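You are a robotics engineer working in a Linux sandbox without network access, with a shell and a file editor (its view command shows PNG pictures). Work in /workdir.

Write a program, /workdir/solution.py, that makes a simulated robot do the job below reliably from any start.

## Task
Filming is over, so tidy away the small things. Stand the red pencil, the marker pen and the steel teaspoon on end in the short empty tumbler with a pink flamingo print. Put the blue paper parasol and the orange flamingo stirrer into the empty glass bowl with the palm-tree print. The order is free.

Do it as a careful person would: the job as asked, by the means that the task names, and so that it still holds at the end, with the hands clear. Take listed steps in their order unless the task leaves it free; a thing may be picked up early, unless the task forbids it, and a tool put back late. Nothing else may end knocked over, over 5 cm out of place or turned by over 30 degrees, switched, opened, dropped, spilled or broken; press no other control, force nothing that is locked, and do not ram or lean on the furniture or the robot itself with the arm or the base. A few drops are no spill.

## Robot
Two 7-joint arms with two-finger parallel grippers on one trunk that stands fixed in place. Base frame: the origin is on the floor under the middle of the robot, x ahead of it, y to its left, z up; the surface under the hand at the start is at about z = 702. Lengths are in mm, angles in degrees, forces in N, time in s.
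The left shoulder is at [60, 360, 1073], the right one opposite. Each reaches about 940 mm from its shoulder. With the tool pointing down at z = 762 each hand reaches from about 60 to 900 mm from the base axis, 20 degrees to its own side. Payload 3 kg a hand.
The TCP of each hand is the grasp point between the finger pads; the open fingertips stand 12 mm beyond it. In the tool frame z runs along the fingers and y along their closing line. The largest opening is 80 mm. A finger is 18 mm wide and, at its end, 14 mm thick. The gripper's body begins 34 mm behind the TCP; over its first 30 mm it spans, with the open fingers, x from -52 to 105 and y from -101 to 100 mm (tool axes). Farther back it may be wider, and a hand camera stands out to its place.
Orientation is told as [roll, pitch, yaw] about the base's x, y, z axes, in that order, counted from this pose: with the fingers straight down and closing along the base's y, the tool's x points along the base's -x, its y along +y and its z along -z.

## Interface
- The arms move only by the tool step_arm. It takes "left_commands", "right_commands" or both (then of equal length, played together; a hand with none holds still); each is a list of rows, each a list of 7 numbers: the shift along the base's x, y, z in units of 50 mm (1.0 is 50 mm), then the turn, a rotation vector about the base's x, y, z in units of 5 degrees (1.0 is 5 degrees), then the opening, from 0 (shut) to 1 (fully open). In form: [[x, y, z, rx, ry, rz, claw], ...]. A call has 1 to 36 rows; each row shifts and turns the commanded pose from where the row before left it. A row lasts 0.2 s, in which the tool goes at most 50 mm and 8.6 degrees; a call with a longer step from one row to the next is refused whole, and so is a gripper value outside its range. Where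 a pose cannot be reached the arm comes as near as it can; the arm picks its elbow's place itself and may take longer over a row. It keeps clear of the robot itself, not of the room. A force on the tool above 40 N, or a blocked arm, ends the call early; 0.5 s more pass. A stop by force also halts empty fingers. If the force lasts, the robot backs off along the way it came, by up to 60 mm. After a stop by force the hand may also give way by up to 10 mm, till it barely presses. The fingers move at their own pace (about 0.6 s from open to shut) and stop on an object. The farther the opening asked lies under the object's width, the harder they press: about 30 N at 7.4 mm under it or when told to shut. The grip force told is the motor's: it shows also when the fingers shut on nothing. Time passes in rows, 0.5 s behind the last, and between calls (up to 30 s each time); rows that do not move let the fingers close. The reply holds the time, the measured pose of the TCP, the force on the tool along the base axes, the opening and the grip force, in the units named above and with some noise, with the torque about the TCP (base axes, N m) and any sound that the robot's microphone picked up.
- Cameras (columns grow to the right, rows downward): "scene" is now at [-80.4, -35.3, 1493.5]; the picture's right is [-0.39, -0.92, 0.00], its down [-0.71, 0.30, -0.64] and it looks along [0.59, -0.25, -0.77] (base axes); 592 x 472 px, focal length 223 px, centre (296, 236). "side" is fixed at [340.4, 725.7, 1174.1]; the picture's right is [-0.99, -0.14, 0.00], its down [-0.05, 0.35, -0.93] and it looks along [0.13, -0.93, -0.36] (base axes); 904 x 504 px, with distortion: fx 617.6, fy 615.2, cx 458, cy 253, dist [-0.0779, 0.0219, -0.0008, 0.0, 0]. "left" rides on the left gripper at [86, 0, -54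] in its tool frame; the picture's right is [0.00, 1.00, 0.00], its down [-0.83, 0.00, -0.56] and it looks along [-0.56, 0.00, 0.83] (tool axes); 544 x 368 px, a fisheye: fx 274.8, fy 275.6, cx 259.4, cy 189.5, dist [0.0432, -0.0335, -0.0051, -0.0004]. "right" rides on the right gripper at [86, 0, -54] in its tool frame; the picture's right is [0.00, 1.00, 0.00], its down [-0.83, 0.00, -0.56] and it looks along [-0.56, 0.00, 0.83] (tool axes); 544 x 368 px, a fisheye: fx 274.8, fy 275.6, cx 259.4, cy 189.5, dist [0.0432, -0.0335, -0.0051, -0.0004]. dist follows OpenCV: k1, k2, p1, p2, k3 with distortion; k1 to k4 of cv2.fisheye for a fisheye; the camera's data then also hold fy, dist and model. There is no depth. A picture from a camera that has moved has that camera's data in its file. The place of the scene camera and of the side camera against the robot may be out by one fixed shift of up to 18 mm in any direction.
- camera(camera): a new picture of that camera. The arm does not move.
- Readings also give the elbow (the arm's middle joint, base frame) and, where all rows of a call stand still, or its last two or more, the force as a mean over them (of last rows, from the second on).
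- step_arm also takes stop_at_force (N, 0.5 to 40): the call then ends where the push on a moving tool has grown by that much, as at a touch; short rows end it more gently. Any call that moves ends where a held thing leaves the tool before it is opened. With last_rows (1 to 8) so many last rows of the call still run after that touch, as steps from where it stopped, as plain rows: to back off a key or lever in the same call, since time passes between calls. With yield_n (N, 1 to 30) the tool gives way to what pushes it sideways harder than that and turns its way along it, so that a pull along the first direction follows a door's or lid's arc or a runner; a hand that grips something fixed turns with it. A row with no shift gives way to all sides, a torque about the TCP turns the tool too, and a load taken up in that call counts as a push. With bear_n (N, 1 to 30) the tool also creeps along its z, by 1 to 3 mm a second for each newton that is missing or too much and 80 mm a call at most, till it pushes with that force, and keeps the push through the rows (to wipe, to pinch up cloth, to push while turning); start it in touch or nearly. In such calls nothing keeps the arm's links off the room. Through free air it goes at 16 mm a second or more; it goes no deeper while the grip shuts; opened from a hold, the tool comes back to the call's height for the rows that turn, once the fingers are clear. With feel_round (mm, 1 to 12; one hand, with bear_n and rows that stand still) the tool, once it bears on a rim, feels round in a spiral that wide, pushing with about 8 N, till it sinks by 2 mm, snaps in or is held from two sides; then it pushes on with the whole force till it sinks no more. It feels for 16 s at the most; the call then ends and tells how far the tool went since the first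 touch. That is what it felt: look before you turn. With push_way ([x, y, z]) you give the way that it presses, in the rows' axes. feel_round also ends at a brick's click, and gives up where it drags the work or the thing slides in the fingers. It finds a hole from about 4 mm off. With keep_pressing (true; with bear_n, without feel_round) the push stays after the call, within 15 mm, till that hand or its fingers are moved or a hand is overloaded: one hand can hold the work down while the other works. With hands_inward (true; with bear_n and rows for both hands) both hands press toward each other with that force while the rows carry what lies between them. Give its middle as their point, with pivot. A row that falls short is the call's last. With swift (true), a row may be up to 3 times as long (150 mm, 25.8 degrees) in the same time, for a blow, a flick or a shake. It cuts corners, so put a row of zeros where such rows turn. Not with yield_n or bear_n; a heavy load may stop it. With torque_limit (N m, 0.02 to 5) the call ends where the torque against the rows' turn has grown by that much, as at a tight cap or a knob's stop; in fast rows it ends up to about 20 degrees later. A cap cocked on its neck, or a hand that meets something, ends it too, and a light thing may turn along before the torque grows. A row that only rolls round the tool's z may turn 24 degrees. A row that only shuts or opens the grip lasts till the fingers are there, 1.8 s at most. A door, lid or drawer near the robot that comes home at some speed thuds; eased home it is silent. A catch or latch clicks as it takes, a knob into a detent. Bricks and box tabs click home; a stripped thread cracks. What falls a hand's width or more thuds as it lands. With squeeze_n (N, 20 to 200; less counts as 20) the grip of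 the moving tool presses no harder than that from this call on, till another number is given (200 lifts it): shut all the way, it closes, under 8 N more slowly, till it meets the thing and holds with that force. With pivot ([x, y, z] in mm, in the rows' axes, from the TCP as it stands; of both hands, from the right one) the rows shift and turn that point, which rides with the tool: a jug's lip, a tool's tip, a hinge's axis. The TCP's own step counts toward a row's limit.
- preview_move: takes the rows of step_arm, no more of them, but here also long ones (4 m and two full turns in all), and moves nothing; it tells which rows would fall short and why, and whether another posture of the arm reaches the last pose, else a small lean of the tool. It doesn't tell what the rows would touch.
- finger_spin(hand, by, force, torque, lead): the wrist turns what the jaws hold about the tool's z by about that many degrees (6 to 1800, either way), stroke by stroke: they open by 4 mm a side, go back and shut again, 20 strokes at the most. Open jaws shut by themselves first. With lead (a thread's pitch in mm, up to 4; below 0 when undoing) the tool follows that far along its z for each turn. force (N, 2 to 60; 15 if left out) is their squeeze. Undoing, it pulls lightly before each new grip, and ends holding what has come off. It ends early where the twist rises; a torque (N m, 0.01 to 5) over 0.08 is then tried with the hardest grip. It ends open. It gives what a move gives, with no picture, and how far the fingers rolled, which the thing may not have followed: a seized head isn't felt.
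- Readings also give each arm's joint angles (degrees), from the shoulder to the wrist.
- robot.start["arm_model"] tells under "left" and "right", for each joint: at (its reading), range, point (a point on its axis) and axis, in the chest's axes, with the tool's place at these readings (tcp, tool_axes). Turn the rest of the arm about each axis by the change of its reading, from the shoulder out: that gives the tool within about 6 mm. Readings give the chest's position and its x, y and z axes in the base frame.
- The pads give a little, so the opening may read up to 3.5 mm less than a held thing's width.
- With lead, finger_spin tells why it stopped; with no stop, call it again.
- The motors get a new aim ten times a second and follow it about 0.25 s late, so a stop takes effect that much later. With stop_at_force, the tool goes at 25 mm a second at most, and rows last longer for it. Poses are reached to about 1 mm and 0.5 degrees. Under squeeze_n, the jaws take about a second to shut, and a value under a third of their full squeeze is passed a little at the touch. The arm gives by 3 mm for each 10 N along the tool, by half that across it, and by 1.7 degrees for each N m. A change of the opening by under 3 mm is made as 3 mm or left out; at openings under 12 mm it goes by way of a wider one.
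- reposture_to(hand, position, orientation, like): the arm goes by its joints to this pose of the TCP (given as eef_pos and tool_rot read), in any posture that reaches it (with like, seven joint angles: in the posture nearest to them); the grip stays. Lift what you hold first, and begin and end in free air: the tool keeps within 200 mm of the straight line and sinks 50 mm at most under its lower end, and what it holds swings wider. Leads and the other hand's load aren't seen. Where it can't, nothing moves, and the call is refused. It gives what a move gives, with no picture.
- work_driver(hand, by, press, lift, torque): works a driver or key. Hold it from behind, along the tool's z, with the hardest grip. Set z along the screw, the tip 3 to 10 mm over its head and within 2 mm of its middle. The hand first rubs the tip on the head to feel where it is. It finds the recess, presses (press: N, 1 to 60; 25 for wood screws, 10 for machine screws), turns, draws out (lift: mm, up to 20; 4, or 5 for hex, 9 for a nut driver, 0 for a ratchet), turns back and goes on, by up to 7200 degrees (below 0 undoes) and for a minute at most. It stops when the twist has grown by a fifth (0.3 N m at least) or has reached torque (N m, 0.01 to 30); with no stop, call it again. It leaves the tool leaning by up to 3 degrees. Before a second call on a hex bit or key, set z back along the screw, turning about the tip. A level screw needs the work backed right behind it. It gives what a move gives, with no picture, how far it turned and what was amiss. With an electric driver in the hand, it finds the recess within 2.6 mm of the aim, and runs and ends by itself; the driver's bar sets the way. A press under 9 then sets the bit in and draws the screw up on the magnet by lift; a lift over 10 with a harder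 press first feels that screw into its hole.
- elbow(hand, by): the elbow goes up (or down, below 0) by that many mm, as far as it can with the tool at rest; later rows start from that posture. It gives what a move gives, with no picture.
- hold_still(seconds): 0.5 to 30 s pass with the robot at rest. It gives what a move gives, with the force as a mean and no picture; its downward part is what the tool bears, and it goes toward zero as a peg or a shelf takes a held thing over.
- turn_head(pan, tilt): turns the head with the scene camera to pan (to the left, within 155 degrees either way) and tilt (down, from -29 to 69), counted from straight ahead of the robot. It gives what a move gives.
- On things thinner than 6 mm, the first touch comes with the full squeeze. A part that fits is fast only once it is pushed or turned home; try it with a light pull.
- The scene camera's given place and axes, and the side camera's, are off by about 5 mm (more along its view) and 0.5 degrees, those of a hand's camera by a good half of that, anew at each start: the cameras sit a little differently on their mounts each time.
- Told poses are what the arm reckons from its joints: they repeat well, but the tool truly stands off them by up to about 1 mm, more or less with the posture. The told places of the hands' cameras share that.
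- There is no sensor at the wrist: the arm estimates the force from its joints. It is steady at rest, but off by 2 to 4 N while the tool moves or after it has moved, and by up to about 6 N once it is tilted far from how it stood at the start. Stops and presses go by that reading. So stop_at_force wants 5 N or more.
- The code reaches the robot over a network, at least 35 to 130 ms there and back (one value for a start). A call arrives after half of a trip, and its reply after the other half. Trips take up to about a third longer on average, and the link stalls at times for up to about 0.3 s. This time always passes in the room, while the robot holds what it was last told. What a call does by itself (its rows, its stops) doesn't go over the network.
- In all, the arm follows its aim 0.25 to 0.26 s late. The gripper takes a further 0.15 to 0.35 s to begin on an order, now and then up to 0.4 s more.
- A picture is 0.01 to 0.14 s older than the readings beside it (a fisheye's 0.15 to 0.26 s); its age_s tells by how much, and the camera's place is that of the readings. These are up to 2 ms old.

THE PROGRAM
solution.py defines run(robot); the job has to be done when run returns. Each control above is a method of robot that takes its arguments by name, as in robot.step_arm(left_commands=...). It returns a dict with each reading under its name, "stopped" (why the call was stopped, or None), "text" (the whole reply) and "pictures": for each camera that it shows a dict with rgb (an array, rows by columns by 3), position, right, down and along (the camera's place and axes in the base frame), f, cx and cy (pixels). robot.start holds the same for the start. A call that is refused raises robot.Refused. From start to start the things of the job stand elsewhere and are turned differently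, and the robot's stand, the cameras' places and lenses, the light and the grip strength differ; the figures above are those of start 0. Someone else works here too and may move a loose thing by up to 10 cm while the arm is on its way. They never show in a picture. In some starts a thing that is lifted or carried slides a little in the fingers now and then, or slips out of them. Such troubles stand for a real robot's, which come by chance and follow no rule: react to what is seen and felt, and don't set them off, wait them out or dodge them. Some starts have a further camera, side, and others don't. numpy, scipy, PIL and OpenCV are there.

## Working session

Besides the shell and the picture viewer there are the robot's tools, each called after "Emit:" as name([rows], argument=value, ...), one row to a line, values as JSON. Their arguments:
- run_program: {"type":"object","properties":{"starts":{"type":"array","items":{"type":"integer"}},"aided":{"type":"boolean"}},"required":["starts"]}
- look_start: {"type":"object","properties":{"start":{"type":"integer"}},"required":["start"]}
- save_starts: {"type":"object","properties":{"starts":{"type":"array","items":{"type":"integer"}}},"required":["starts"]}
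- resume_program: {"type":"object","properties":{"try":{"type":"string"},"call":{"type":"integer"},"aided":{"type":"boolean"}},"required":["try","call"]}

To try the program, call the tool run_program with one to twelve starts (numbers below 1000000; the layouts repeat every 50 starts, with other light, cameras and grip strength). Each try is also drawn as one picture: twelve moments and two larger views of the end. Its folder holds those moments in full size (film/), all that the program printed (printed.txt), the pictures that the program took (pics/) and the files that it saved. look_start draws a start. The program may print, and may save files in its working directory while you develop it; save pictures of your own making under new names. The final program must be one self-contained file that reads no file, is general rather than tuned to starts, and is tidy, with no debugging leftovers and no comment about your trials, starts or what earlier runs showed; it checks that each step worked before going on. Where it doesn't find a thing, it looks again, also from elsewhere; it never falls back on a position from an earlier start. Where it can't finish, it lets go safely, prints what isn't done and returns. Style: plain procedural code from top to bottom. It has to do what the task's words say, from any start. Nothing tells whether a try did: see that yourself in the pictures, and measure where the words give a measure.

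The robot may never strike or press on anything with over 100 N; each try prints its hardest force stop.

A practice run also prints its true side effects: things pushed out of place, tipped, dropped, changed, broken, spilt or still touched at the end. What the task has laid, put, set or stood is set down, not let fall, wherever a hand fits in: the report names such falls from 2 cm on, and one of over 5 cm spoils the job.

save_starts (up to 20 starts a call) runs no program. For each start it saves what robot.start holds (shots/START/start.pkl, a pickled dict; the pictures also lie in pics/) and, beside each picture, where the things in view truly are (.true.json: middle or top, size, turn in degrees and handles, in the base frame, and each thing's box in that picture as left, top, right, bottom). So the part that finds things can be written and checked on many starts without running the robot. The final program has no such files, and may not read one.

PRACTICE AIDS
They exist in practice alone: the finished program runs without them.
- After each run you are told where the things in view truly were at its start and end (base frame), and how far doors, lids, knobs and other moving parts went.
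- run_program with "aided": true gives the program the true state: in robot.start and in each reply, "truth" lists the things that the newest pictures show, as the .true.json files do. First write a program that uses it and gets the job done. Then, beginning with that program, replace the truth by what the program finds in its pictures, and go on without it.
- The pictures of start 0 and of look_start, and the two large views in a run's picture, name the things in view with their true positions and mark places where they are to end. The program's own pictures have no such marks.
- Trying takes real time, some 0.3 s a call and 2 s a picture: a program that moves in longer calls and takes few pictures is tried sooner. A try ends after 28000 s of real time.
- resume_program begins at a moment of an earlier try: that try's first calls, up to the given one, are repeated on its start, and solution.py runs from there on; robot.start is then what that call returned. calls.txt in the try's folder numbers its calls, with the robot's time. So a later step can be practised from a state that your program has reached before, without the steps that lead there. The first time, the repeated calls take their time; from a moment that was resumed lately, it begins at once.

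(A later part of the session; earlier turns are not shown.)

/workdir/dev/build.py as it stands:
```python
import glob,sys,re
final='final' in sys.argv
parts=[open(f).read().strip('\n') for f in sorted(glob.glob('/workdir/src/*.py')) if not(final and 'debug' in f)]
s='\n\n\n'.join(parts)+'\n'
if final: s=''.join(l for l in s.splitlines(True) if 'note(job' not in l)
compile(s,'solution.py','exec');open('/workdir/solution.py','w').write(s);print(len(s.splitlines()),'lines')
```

View /workdir/view/m.png

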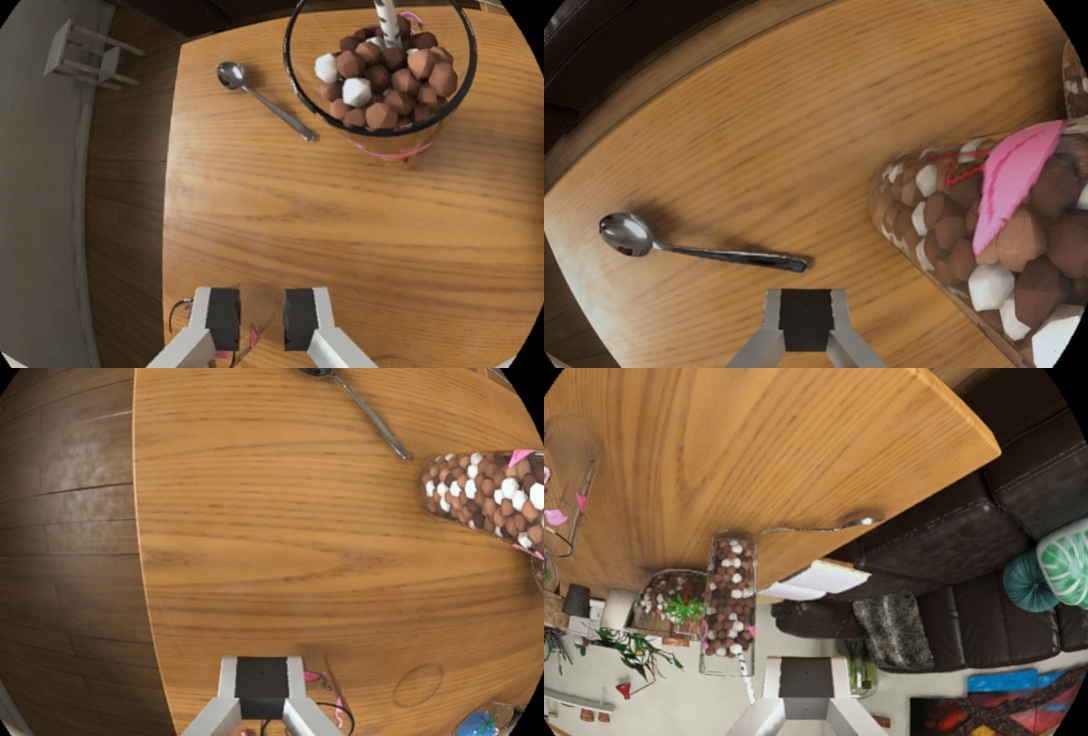

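```bash
cd /workdir && python3 dev/build.py final && python3 dev/lint.py && grep -n "note(\|truth\|pickle\|open(" solution.py; awk 'length>120{print FILENAME": "FNR}' solution.py; grep -n "#" solution.py | cut -c1-170; sed -n '/^# -.* cameras\|^# -.*camera/,/^# -.*the arms/p' solution.py | head -400
```

```text
1523 lines
undefined set()
19:TABLE_SEARCH = np.array([[200., -520.], [1000., 420.]])  # the corners of the stretch that is searched
20:FLOOR = 8.  # a vessel's floor over the table
21:PLATFORM = 180., 745.  # the robot's own stand: up to this x, and this high
22:UNSURVEYED = -620., 330.  # to the right of this y, the arms stay this far over the table
23:FINGER_BALLS = 14  # so many of the hand's balls are its fingers
24:KNOB_GAP = 16  # the opening with which the knob on top of the parasol is approached
25:CAMERA = np.array([86., 0., -54.])  # in the tool's axes
30:# ---------------------------------------------------------------- geometry
88:# ---------------------------------------------------------------- what the things look like
89:# A thing's own z runs from its foot to its head. A probe is a spot on or beside the thing:
90:# x, y, z in its own axes, an offset across it as a camera sees it, a weight and a colour map.
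127:# Each thing: its probes, and its shape as balls (z, radius) with straight runs between them.
143:# The things with a showy head: its colour, its width and its z.
147:# Where each thing may be gripped: z, the width there, the height over its axis as it lies,
148:# and the costs of that grip while the thing lies and while it stands.
161:# How a thing may be put into the bowl: its leans, and how far its foot is behind and beside the middle.
164:# The task's vessels: rim radius, height and the colour of the print.
168:# Poses from which the hands see the whole table: x, y, height over it, azimuth, tilt, spin.
173:SURVEY_ASIDE = (0, 0), (-50, 70), (-20, -70), (-90, 0)  # each further survey looks from other places
176:# ---------------------------------------------------------------- cameras
315:# ---------------------------------------------------------------- finding things
351:    colours[(colours == 'red') & (where == 'table')] = 'reddish'  # the table's sheen makes red look pale
483:# ---------------------------------------------------------------- finding glass vessels
484:# A vessel is told by its rim, as x, y, z and radius.
567:# ---------------------------------------------------------------- the arms' reach and room
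689:# ---------------------------------------------------------------- planning a grip and a place
801:    if kind == 'stirrer' and lying:  # its head sticks out over the rim, where a hand may need room later
907:# ---------------------------------------------------------------- moving and looking
909:# Detours of a route: how far up, how far toward the shoulder, and how soon after the route's ends.
1089:# ---------------------------------------------------------------- keeping track of the things
1303:# ---------------------------------------------------------------- picking up and putting down
1469:# ---------------------------------------------------------------- the job
# ---------------------------------------------------------------- cameras

def surroundings(image, size):
    return cv2.medianBlur(np.clip(image * 60 + 128, 0, 255).astype(np.uint8), size) / np.float32(60) - 128 / 60


def colour_maps(rgb, clear):
    """How much each pixel has of each colour, with the wooden table as the standard for cast and brightness."""
    r, g, b = np.log(cv2.GaussianBlur(rgb.astype(np.float32), (0, 0), 0.6) + 6).transpose(2, 0, 1)
    warm, cool, light = r - g, b - g, (r + g + b) / 3
    wood = clear & (warm > 0.15) & (warm < 0.55) & (cool < -0.2) & (cool > -0.7)
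    if wood.sum() > 3000:
        warm = warm - (np.median(warm[wood]) - 0.33) / 2
        cool = cool - (np.median(cool[wood]) + 0.42) / 2
    light = light - np.median(light[wood if wood.sum() > 3000 else clear])
    grey = ramp(warm - cool, 0.6, 0.2) * ramp(warm, -0.5, -0.2)
    paler = surroundings(warm - cool, 81) - (warm - cool)
    line = np.abs(light - surroundings(light, 17))
    steel = ramp(paler, 0.05, 0.35) + 0.6 * ramp(line, 0.08, 0.4) * ramp(paler, -0.2, 0)
    odd = np.hypot(light - surroundings(light, 25), warm - cool - surroundings(warm - cool, 25))
    red, pink = ramp(warm, 0.5, 0.8), ramp(warm, 0.25, 0.45) * ramp(cool, -0.2, 0.0)
    return {'light': light, 'steel': np.minimum(steel, 1) * ramp(warm, -0.5, -0.2), 'odd': ramp(odd, 0.04, 0.25),
            'grey': grey, 'white': grey * ramp(light, -0.1, 0.3), 'black': grey * ramp(light, 0.3, -0.1),
            'red': red, 'pink': pink, 'reddish': np.minimum(red + pink, 1),
            'orange': ramp(warm, 0.6, 1.0) * ramp(cool, 0, -0.2), 'blue': ramp(cool - warm, 0.0, 1.1),
            'green': ramp(warm, 0.15, -0.05) * ramp(cool, -0.15, -0.35)}


def make_view(picture, hand, mount):
    """A hand camera's picture with its lens, its place, its clear part and its colour maps (in thousandths)."""
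    u, _, v = np.linalg.svd(np.array([picture['right'], picture['down'], picture['along']]).T)
    view = {'hand': hand, 'rgb': np.asarray(picture['rgb'])[:, :, :3].astype(np.uint8),
            'told': (np.array(picture['position'], float), u @ v), 'dist': np.array(picture['dist']),
            'focal': np.array([picture['f'], picture['fy']]), 'centre': np.array([picture['cx'], picture['cy']])}
    mounted(view, mount)
    angles = (np.indices(view['rgb'].shape[1::-1]).T - view['centre']) / view['focal']
    clear = (norm(angles) < 0.98) & (angles[..., 1] < 0.52)
    maps = {name: np.rint(1000 * values).astype(np.int16) for name, values in colour_maps(view['rgb'], clear).items()}
    return {**view, 'clear': np.ascontiguousarray(255 * clear, np.uint8), 'maps': maps}


def hidden(eyes, points, balls):
    """For each eye and each point, whether one of the balls (x, y, z, radius) lies on the line of sight."""
    to_balls = balls[:, :3] - eyes[:, None]
    ahead = unit(points - eyes[:, None]) @ to_balls.transpose(0, 2, 1)
    return (ahead > np.sqrt((dot(to_balls, to_balls) - balls[:, 3] ** 2).clip(0))[:, None]).any(-1)


def blanked(view, balls):
    """The view without what these balls cover."""
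    pixels = np.indices(view['clear'].shape[::-1]).T[::2, ::2]
    points = view['position'] + local_rays(view, pixels) @ view['axes'].T
    covered = np.array([hidden(view['position'][None], row, balls)[0] for row in points], np.uint8)
    return {**view, 'clear': view['clear'] * (1 - cv2.resize(covered, view['clear'].shape[::-1]))}


def mounted(view, error):
    """Puts the view where the camera truly sits; error is a shift and a turn in the camera's axes."""
    position, axes = view['told']
    view['position'], view['axes'] = position + axes @ error[:3], axes @ rotation(error[3:])


def lens_factor(view, angle):
    k, a2 = view['dist'], angle * angle
    return 1 + a2 * (k[0] + a2 * (k[1] + a2 * (k[2] + a2 * k[3])))


def project(view, points):
    local = (points - view['position']) @ view['axes']
    off = np.hypot(local[..., 0], local[..., 1]) + 1e-9
    angle = np.minimum(np.arctan2(off, local[..., 2]), 1.3)
    return view['centre'] + view['focal'] * local[..., :2] * (angle * lens_factor(view, angle) / off)[..., None]


def local_rays(view, pixels):
    flat = (pixels - view['centre']) / view['focal']
    off = np.linalg.norm(flat, axis=-1, keepdims=True) + 1e-9
    angle = off
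    for _ in range(8):
        angle = off / lens_factor(view, angle)
    return np.concatenate([flat / off * np.sin(angle), np.cos(angle)], -1)


def sample(view, points, colour):
    """A colour map's values where the points show in the view; NaN where they don't."""
    pixels = project(view, points).astype(np.float32).reshape(len(points), -1, 2)
    values, clear = (cv2.remap(image, pixels, None, cv2.INTER_LINEAR).reshape(points.shape[:-1])
                     for image in (view['maps'][colour], view['clear']))
    return np.where(clear == 255, values / np.float32(1000), np.float32('nan'))


def match_views(views):
    """Matching spots between all pairs of views: both views' numbers and both rays in camera axes."""
    sift = cv2.SIFT_create(contrastThreshold=0.015, enable_precise_upscale=True)
    spots = []
    for view in views:
        grey = cv2.cvtColor(view['rgb'], cv2.COLOR_RGB2GRAY)
        keys, codes = sift.detectAndCompute(grey, view['clear'])
        spots.append((local_rays(view, np.array([key.pt for key in keys]).reshape(-1, 2)), codes))
    matches = []
    for i, j in itertools.combinations(range(len(views)), 2):
        if min(len(spots[i][0]), len(spots[j][0])) > 2 and norm(views[i]['told'][0] - views[j]['told'][0]) > 50:
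            pairs = cv2.BFMatcher().knnMatch(spots[i][1], spots[j][1], k=2)
            matches += [(i, j, spots[i][0][a.queryIdx], spots[j][0][a.trainIdx])
                        for a, b in pairs if a.distance < 0.75 * b.distance]
    return [np.array(column) for column in zip(*matches)]


def calibrate(views):
    """Each camera's mounting error, as the one at which matching rays meet; also the table's height and corners."""
    first, second, rays1, rays2 = match_views(views)

    def meet(errors):
        for view in views:
            mounted(view, errors.reshape(2, 6)[HANDS.index(view['hand'])])
        places, axes = np.array([v['position'] for v in views]), np.array([v['axes'] for v in views])
        a, b = np.einsum('nij,nj->ni', axes[first], rays1), np.einsum('nij,nj->ni', axes[second], rays2)
        base, square = places[second] - places[first], np.cross(a, b)
        normal1, normal2 = np.cross(base, a), np.cross(base, b)
        return (275 * dot(normal1, b) / np.hypot(norm(normal1), norm(normal2)),
                places[first] + a * (dot(normal2, square) / dot(square, square))[:, None])

    def misses(errors):
        apart, spots = meet(errors)
        return np.r_[apart, 0.3 * (spots[on_table, 2] - table), errors * np.tile([0.1, 0.1, 0.1, 1, 1, 1], 2)]

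    errors, table, on_table = np.zeros(12), NOMINAL_TABLE, []
    for scale in (3, 1, 0.4):
        errors = least_squares(misses, errors, loss='cauchy', f_scale=scale).x
    apart, spots = meet(errors)
    near = spots[(np.abs(apart) < 1) & (np.abs(spots[:, 2] - table) < 40), 2]
    level = near[np.argmax((np.abs(near[:, None] - near) < 1.5).sum(1))]
    table = table if abs(level - table) < 6 else float(level)
    on_table = (np.abs(apart) < 1) & (np.abs(spots[:, 2] - level) < 3)
    errors = least_squares(misses, errors, loss='cauchy', f_scale=0.4).x
    corners = np.percentile(meet(errors)[1][on_table, :2], [0.4, 99.6], axis=0)
    return dict(zip(HANDS, errors.reshape(2, 6))), table, corners


# ---------------------------------------------------------------- finding things

def plan_grid(low, high, step, height):
    x, y = np.meshgrid(np.arange(low[0], high[0], step), np.arange(low[1], high[1], step), indexing='ij')
    return np.stack([x, y, np.full_like(x, height, float)], -1)


def nearness(view, points):
    """A view's say about these points: more from close by and from above."""
    away = view['position'] - points
    return np.clip(away[..., 2], 30, None) / (norm(away) + 50) ** 3


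def best_views(views, points, count):
    """The views that show these points best."""
    points = np.reshape(points, (-1, 3))
    worth = [np.mean(nearness(view, points)) * np.mean(~np.isnan(sample(view, points, 'light'))) ** 3 for view in views]
    return [views[i] for i in np.argsort(worth)[::-1][:count] if worth[i] > 0] or views[:1]


def from_above(views, grid, colour):
    """A colour map of a level plane. What stands off the plane differs between the views and is voted down."""
    values = np.array([sample(view, grid, colour) for view in views])
    weights = np.where(np.isnan(values), 0, [nearness(view, grid) for view in views])
    order = np.argsort(values, 0)
    total = np.cumsum(np.take_along_axis(weights, order, 0), 0)
    middle = np.take_along_axis(order, np.argmax(total >= total[-1] / 2, 0)[None], 0)
    return np.nan_to_num(np.take_along_axis(values, middle, 0)[0])


def probe_table(kind, where):
    """A thing's probes as columns. A tall glass hides all but the top; glare and raised steel show any colour."""
    probes = [probe for probe in THINGS[kind]['probes'] if where != 'glass' or probe[2] > 0.6 * LENGTH[kind]]
    numbers = np.array([probe[:5] for probe in probes], float)
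    colours = np.array([probe[5] for probe in probes], 'U8')
    colours[(colours == 'steel') & (where != 'table') | (where == 'glare')] = 'odd'
    colours[(colours == 'red') & (where == 'table')] = 'reddish'  # the table's sheen makes red look pale
    return numbers[:, :3], numbers[:, 3], numbers[:, 4] / numbers[:, 4].clip(0).sum(), colours


def likeness(kind, where, views, feet, axes, witnesses):
    """How well the thing shows at each of these poses, as the mean of the best witnesses: 1 is a perfect match."""
    spots, across, weights, colours = probe_table(kind, where)
    on_thing = feet[:, None] + spots @ axes.transpose(0, 2, 1)
    scores, values = np.zeros((len(views) + witnesses, len(feet))), np.zeros(on_thing.shape[:2])
    for number, view in enumerate(views):
        points = on_thing + unit(np.cross(axes[:, :, 2], feet - view['position']))[:, None] * across[:, None]
        for colour in set(colours):
            values[:, colours == colour] = sample(view, points[:, colours == colour], colour)
        scores[number] = np.nan_to_num(values) @ weights / np.maximum(~np.isnan(values) @ weights.clip(0), 0.6)
    return np.sort(scores, 0)[-witnesses:].mean(0)


def fit_pose(kind, where, views, feet, axes, steps, witnesses, allowed=None):
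    """Improves the best of the given poses by random steps that shrink; steps sizes their shifts and their turns."""
    random, pivot = np.random.default_rng(0), 0.84 * LENGTH[kind]
    for number in range(16):
        scores = np.concatenate([likeness(kind, where, views, feet[i:i + 500], axes[i:i + 500], witnesses)
                                 for i in range(0, len(feet), 500)]) + (allowed(feet, axes) if allowed else 0)
        top = np.argsort(-scores)[:24 if number < 8 else 8]
        found = {'kind': kind, 'where': where, 'foot': feet[top[0]], 'axes': axes[top[0]], 'score': scores[top[0]]}
        parents = np.repeat(top, 360 // len(top))
        size = 0.85 ** number * random.random((len(parents), 1)) * (np.diff(parents, prepend=-1) == 0)[:, None]
        shift, turn = size * np.array(steps)[:, None] * random.standard_normal((2, len(parents), 3))
        middles = feet[parents] + pivot * axes[parents, :, 2] + shift
        axes = rotation(turn) @ axes[parents]
        if kind in ('stirrer', 'teaspoon') and where != 'table':
            axes = axes @ rotation(size * [0, 0, 60] * random.standard_normal((len(parents), 1)))
        feet = middles - pivot * axes[:, :, 2]
    return found


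def along(thing, z):
    return thing['foot'] + np.multiply.outer(z, thing['axes'][:, 2])


def lower_end(kind, feet, axes):
    """For rows of poses, the thing's lower end and the way up along it."""
    upturned = axes[:, 2, 2:] < 0
    return feet + upturned * LENGTH[kind] * axes[:, :, 2], np.where(upturned, -1, 1) * axes[:, :, 2]


def find_lying(kind, views, table, low, high, rims):
    """Searches for a thing that lies flat with its middle in this stretch of the table."""
    spots, across, weights, colours = probe_table(kind, 'table')
    height, half = table + LYING_HEIGHT[kind], LENGTH[kind] / 2
    grid, reach = plan_grid(low - half, high + half, 2., height), int(half / 2) + 12
    maps = {colour: np.vstack([from_above(views, strip, colour) for strip in np.array_split(grid, 8)])
            for colour in set(colours)}
    free = np.all((grid[..., :2] > low) & (grid[..., :2] < high), -1)
    for rim in rims:
        free &= norm(grid[..., :2] - rim[:2]) > 0.8 * rim[3]
    guesses = []
    for azimuth in range(0, 360, 3):
        axes = frame(direction(azimuth), direction(azimuth + 90))
        cells = np.rint(np.c_[spots[:, 0] + across, spots[:, 2] - half] @ axes[:2, ::2].T / 2).astype(int) + reach
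        response = 0
        for colour, image in maps.items():
            kernel = np.zeros((2 * reach + 1,) * 2, np.float32)
            np.add.at(kernel, tuple(cells[colours == colour].T), weights[colours == colour])
            response = response + cv2.filter2D(image, -1, kernel, borderType=cv2.BORDER_CONSTANT)
        response[~free] = -1
        guesses.append((response.max(), grid.reshape(-1, 3)[response.argmax()], axes))
    fits, tried = [], []
    for _, middle, axes in sorted(guesses, key=lambda guess: -guess[0]):
        if len(tried) < 5 and all(norm(middle - other) > 25 or axes[:, 2] @ way < 0 for other, way in tried):
            tried.append((middle, axes[:, 2]))
            ends = middle + np.outer([-half, 0, half], axes[:, 2])
            fits.append(fit_lying(kind, best_views(views, ends, 3), ends[0], axes, 2))
    return max(fits, key=lambda fit: fit['score'])


def fit_lying(kind, views, foot, axes, witnesses):
    """Fits a lying thing near a pose, whichever side is up."""
    return fit_pose(kind, 'table', views, np.array([foot, foot]), np.array([axes, axes * [-1, -1, 1]]),
                    [(4, 4, 0), (0, 0, 4)], witnesses)


def find_leaning(kind, where, views, table, rim):
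    """Searches a vessel for a thing that stands in it."""
    random, count, floor, thickness = np.random.default_rng(0), 8000, table + FLOOR, 9 if kind == 'marker' else 3

    def scatter(radius, z):
        return [*rim[:2], z] + direction(random.uniform(0, 360, count)) * radius * random.random((count, 1)) ** 0.2

    def allowed(feet, axes):
        ends, ways = lower_end(kind, feet, axes)
        at_rim = ends + ways * ((rim[2] - ends[:, 2]) / ways[:, 2].clip(0.05))[:, None]
        inside = rim[3] - thickness - norm(at_rim[:, :2] - rim[:2])
        astray = ((norm(ends[:, :2] - rim[:2]) - wall_radius(rim, table, ends[:, 2])).clip(0) + (-inside).clip(0)
                  + (floor - ends[:, 2]).clip(0) + (ends[:, 2] - floor - 0.3 * rim[3]).clip(0))
        unsupported = (inside - 8).clip(0, 15) + (25 - lean_of(ways)).clip(0) * (where != 'glass')
        return -0.02 * astray - 0.01 * unsupported * (kind not in EITHER_END)

    feet = scatter(wall_radius(rim, table, floor + 3) - thickness, floor + thickness)
    axes = frame(scatter(rim[3] - thickness - 2, rim[2]) - feet, random.standard_normal((count, 3)))
    if kind in EITHER_END:
        feet[::2], axes[::2] = feet[::2] + LENGTH[kind] * axes[::2, :, 2], axes[::2] * [-1, 1, -1]
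    views = best_views(views, rim[:3], 4)
    return fit_pose(kind, where, views, feet, axes, [(5, 5, 5), (6, 6, 6)], np.clip(len(views), 2, 3), allowed)


def find_aloft(kind, views, table, low, high, where):
    """Searches the space over a stretch of the table for a thing's coloured head, and for its stick from there."""
    (colour, width, head), random, guesses, fits = HEADS[kind], np.random.default_rng(0), [], []
    for height in np.arange(table + 20, table + 220, 10):
        grid = plan_grid(low, high, 6., height)
        values = np.array([np.where(lean_of(view['position'] - grid) < 72, sample(view, grid, colour), np.nan)
                           for view in views])
        votes = ndimage.uniform_filter(np.nansum(values, 0) / np.maximum((~np.isnan(values)).sum(0), 2), width // 6)
        guesses.append((votes.max(), grid.reshape(-1, 3)[votes.argmax()]))
    middle = max(guesses, key=lambda guess: guess[0])[1]
    views, balls = best_views(views, middle, 5), thing_balls(kind)
    witnesses = np.clip(len(views), 3, 4)

    def allowed(feet, axes):
        sunk = table - (feet[:, 2:] + axes[:, 2] @ balls[:, :3].T).min(1)
        unsteady = (axes[:, 2, 2] < 0) & ((sunk < -15) | (axes[:, 2, 2] > -0.75))
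        return -0.02 * sunk.clip(0) - 0.12 * unsteady

    for leans in ((0, 85), (85, 180)):
        ways = direction(random.uniform(0, 360, 3000), random.uniform(*leans, 3000))
        axes = frame(ways, random.standard_normal((3000, 3)))
        feet = middle + random.normal(0, width / 6, (3000, 3)) - head * axes[:, :, 2]
        fits.append(fit_pose(kind, where, views, feet, axes, [(4, 4, 4), (8, 8, 8)], witnesses, allowed))
    return max(fits, key=lambda fit: fit['score'])


# ---------------------------------------------------------------- finding glass vessels
# A vessel is told by its rim, as x, y, z and radius.

def rim_lines(views, grid):
    """Thin lines in a level plane, as complex numbers: their size is the strength, their angle twice the normal's."""
    total, count = 0, 0
    for view in views:
        light = sample(view, grid, 'light')
        xx, yy, xy = (cv2.Sobel(light, -1, dx, dy, ksize=3) for dx, dy in ((0, 2), (2, 0), (1, 1)))
        line = (xx - yy + 2j * xy) * np.sign(xx + yy)
        total, count = total + np.nan_to_num(line / (np.abs(line) + 0.6)), count + ~np.isnan(light)
    return (total / np.maximum(count, min(3, len(views)))).astype(np.complex64)


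def find_rims(views, low, high, heights, radii):
    """Level circles with their middles in this stretch of the table, as (score, rim), the best first."""
    margin = int(max(radii) / 2) + 3
    grid = plan_grid(np.subtract(low[:2], 2 * margin), np.add(high[:2], 2 * margin), 2., 0)
    size = [fft.next_fast_len(n) for n in grid.shape[:2]]
    offset = np.add.outer(np.fft.fftfreq(size[0], 0.5 / size[0]), 1j * np.fft.fftfreq(size[1], 0.5 / size[1]))
    inner = np.s_[margin:grid.shape[0] - margin, margin:grid.shape[1] - margin]
    best = np.zeros(grid[inner].shape[:2])
    circles = np.zeros(best.shape + (2,))
    levels = [fft.fft2(rim_lines(views, grid + height * UP), size) for height in heights]
    for radius in radii:
        mask = ramp(np.abs(np.abs(offset) - radius), 2, 0)
        ring = fft.fft2((mask * np.exp(-2j * np.angle(offset)) / mask.sum()).astype(np.complex64))
        for height, lines in zip(heights, levels):
            votes = fft.ifft2(lines * ring).real[inner]
            circles[votes > best] = height, radius
            best = np.maximum(best, votes)
    rims = []
    for i, j in sorted(np.argwhere(best == ndimage.maximum_filter(best, 21)), key=lambda cell: -best[tuple(cell)]):
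        patch = np.s_[max(i - 1, 0):i + 2, max(j - 1, 0):j + 2]
        weight = (best[patch] - 0.6 * best[i, j]).clip(1e-6)[..., None]
        rim = np.r_[(grid[inner][patch][..., :2] * weight).sum((0, 1)) / weight.sum(), circles[i, j]]
        if best[i, j] > 0.1 and not any(overlap(rim, other) for _, other in rims):
            rims.append((float(best[i, j]), rim))
    return rims


def overlap(rim, other):
    return norm(rim[:2] - other[:2]) < rim[3] + other[3] - 12


def wall_radius(rim, table, z):
    """A vessel's radius at a height: glasses have nearly upright walls, bowls have round ones."""
    share = ramp(z, table, rim[2])
    if rim[3] < 55:
        return rim[3] * (0.92 + 0.08 * share)
    return rim[3] * np.interp(share, [0, 0.12, 0.25, 0.4, 0.6, 1], [0.47, 0.6, 0.71, 0.8, 0.885, 1])


def round_points(rim, radii, heights):
    ring = direction(np.arange(0, 360, 4.))
    return np.array([[*rim[:2], z] + radius * ring for radius, z in zip(radii, heights)])


def mean_seen(views, points, colour):
    return float(np.nan_to_num(np.nanmean([sample(view, points, colour) for view in views])))


def print_and_filling(views, rim, table, colour):
    """How much of a vessel's wall bears a print of this colour, and how much of its floor is covered."""
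    views, heights = best_views(views, rim[:3], 4), np.linspace(table + 15, rim[2] - 8, 12)
    wall = round_points(rim, wall_radius(rim, table, heights), heights)
    floor = round_points(rim, rim[3] * np.array([0.15, 0.3, 0.45]), [table + 25] * 3)
    return mean_seen(views, wall, colour), mean_seen(views, floor, 'grey')


def find_leaves(views, table, rims):
    """Foliage as balls, at the places above the table that are green from every side."""
    spots = []
    for height in np.arange(table + 60, table + 260, 20):
        grid = plan_grid(*TABLE_SEARCH, 10., height)
        green = np.array([sample(view, grid, 'green') for view in views])
        spots.append(grid[((green > 0.5).sum(0) >= 2) & ((green < 0.5).sum(0) == 0)])
    spots = np.concatenate(spots)
    for rim in rims:
        spots = spots[norm(spots[:, :2] - rim[:2]) > rim[3] + 25]
    cells, counts = np.unique(np.rint(spots / 40), axis=0, return_counts=True)
    return np.c_[40 * cells, np.full(len(cells), 28.)][counts >= 2]


# ---------------------------------------------------------------- the arms' reach and room
```

```bash
cd /workdir && cp solution.py dev/final_b.py && md5sum solution.py
```

```text
cde3cb86fe6fcb51bef6f93e4367c160  solution.py
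```

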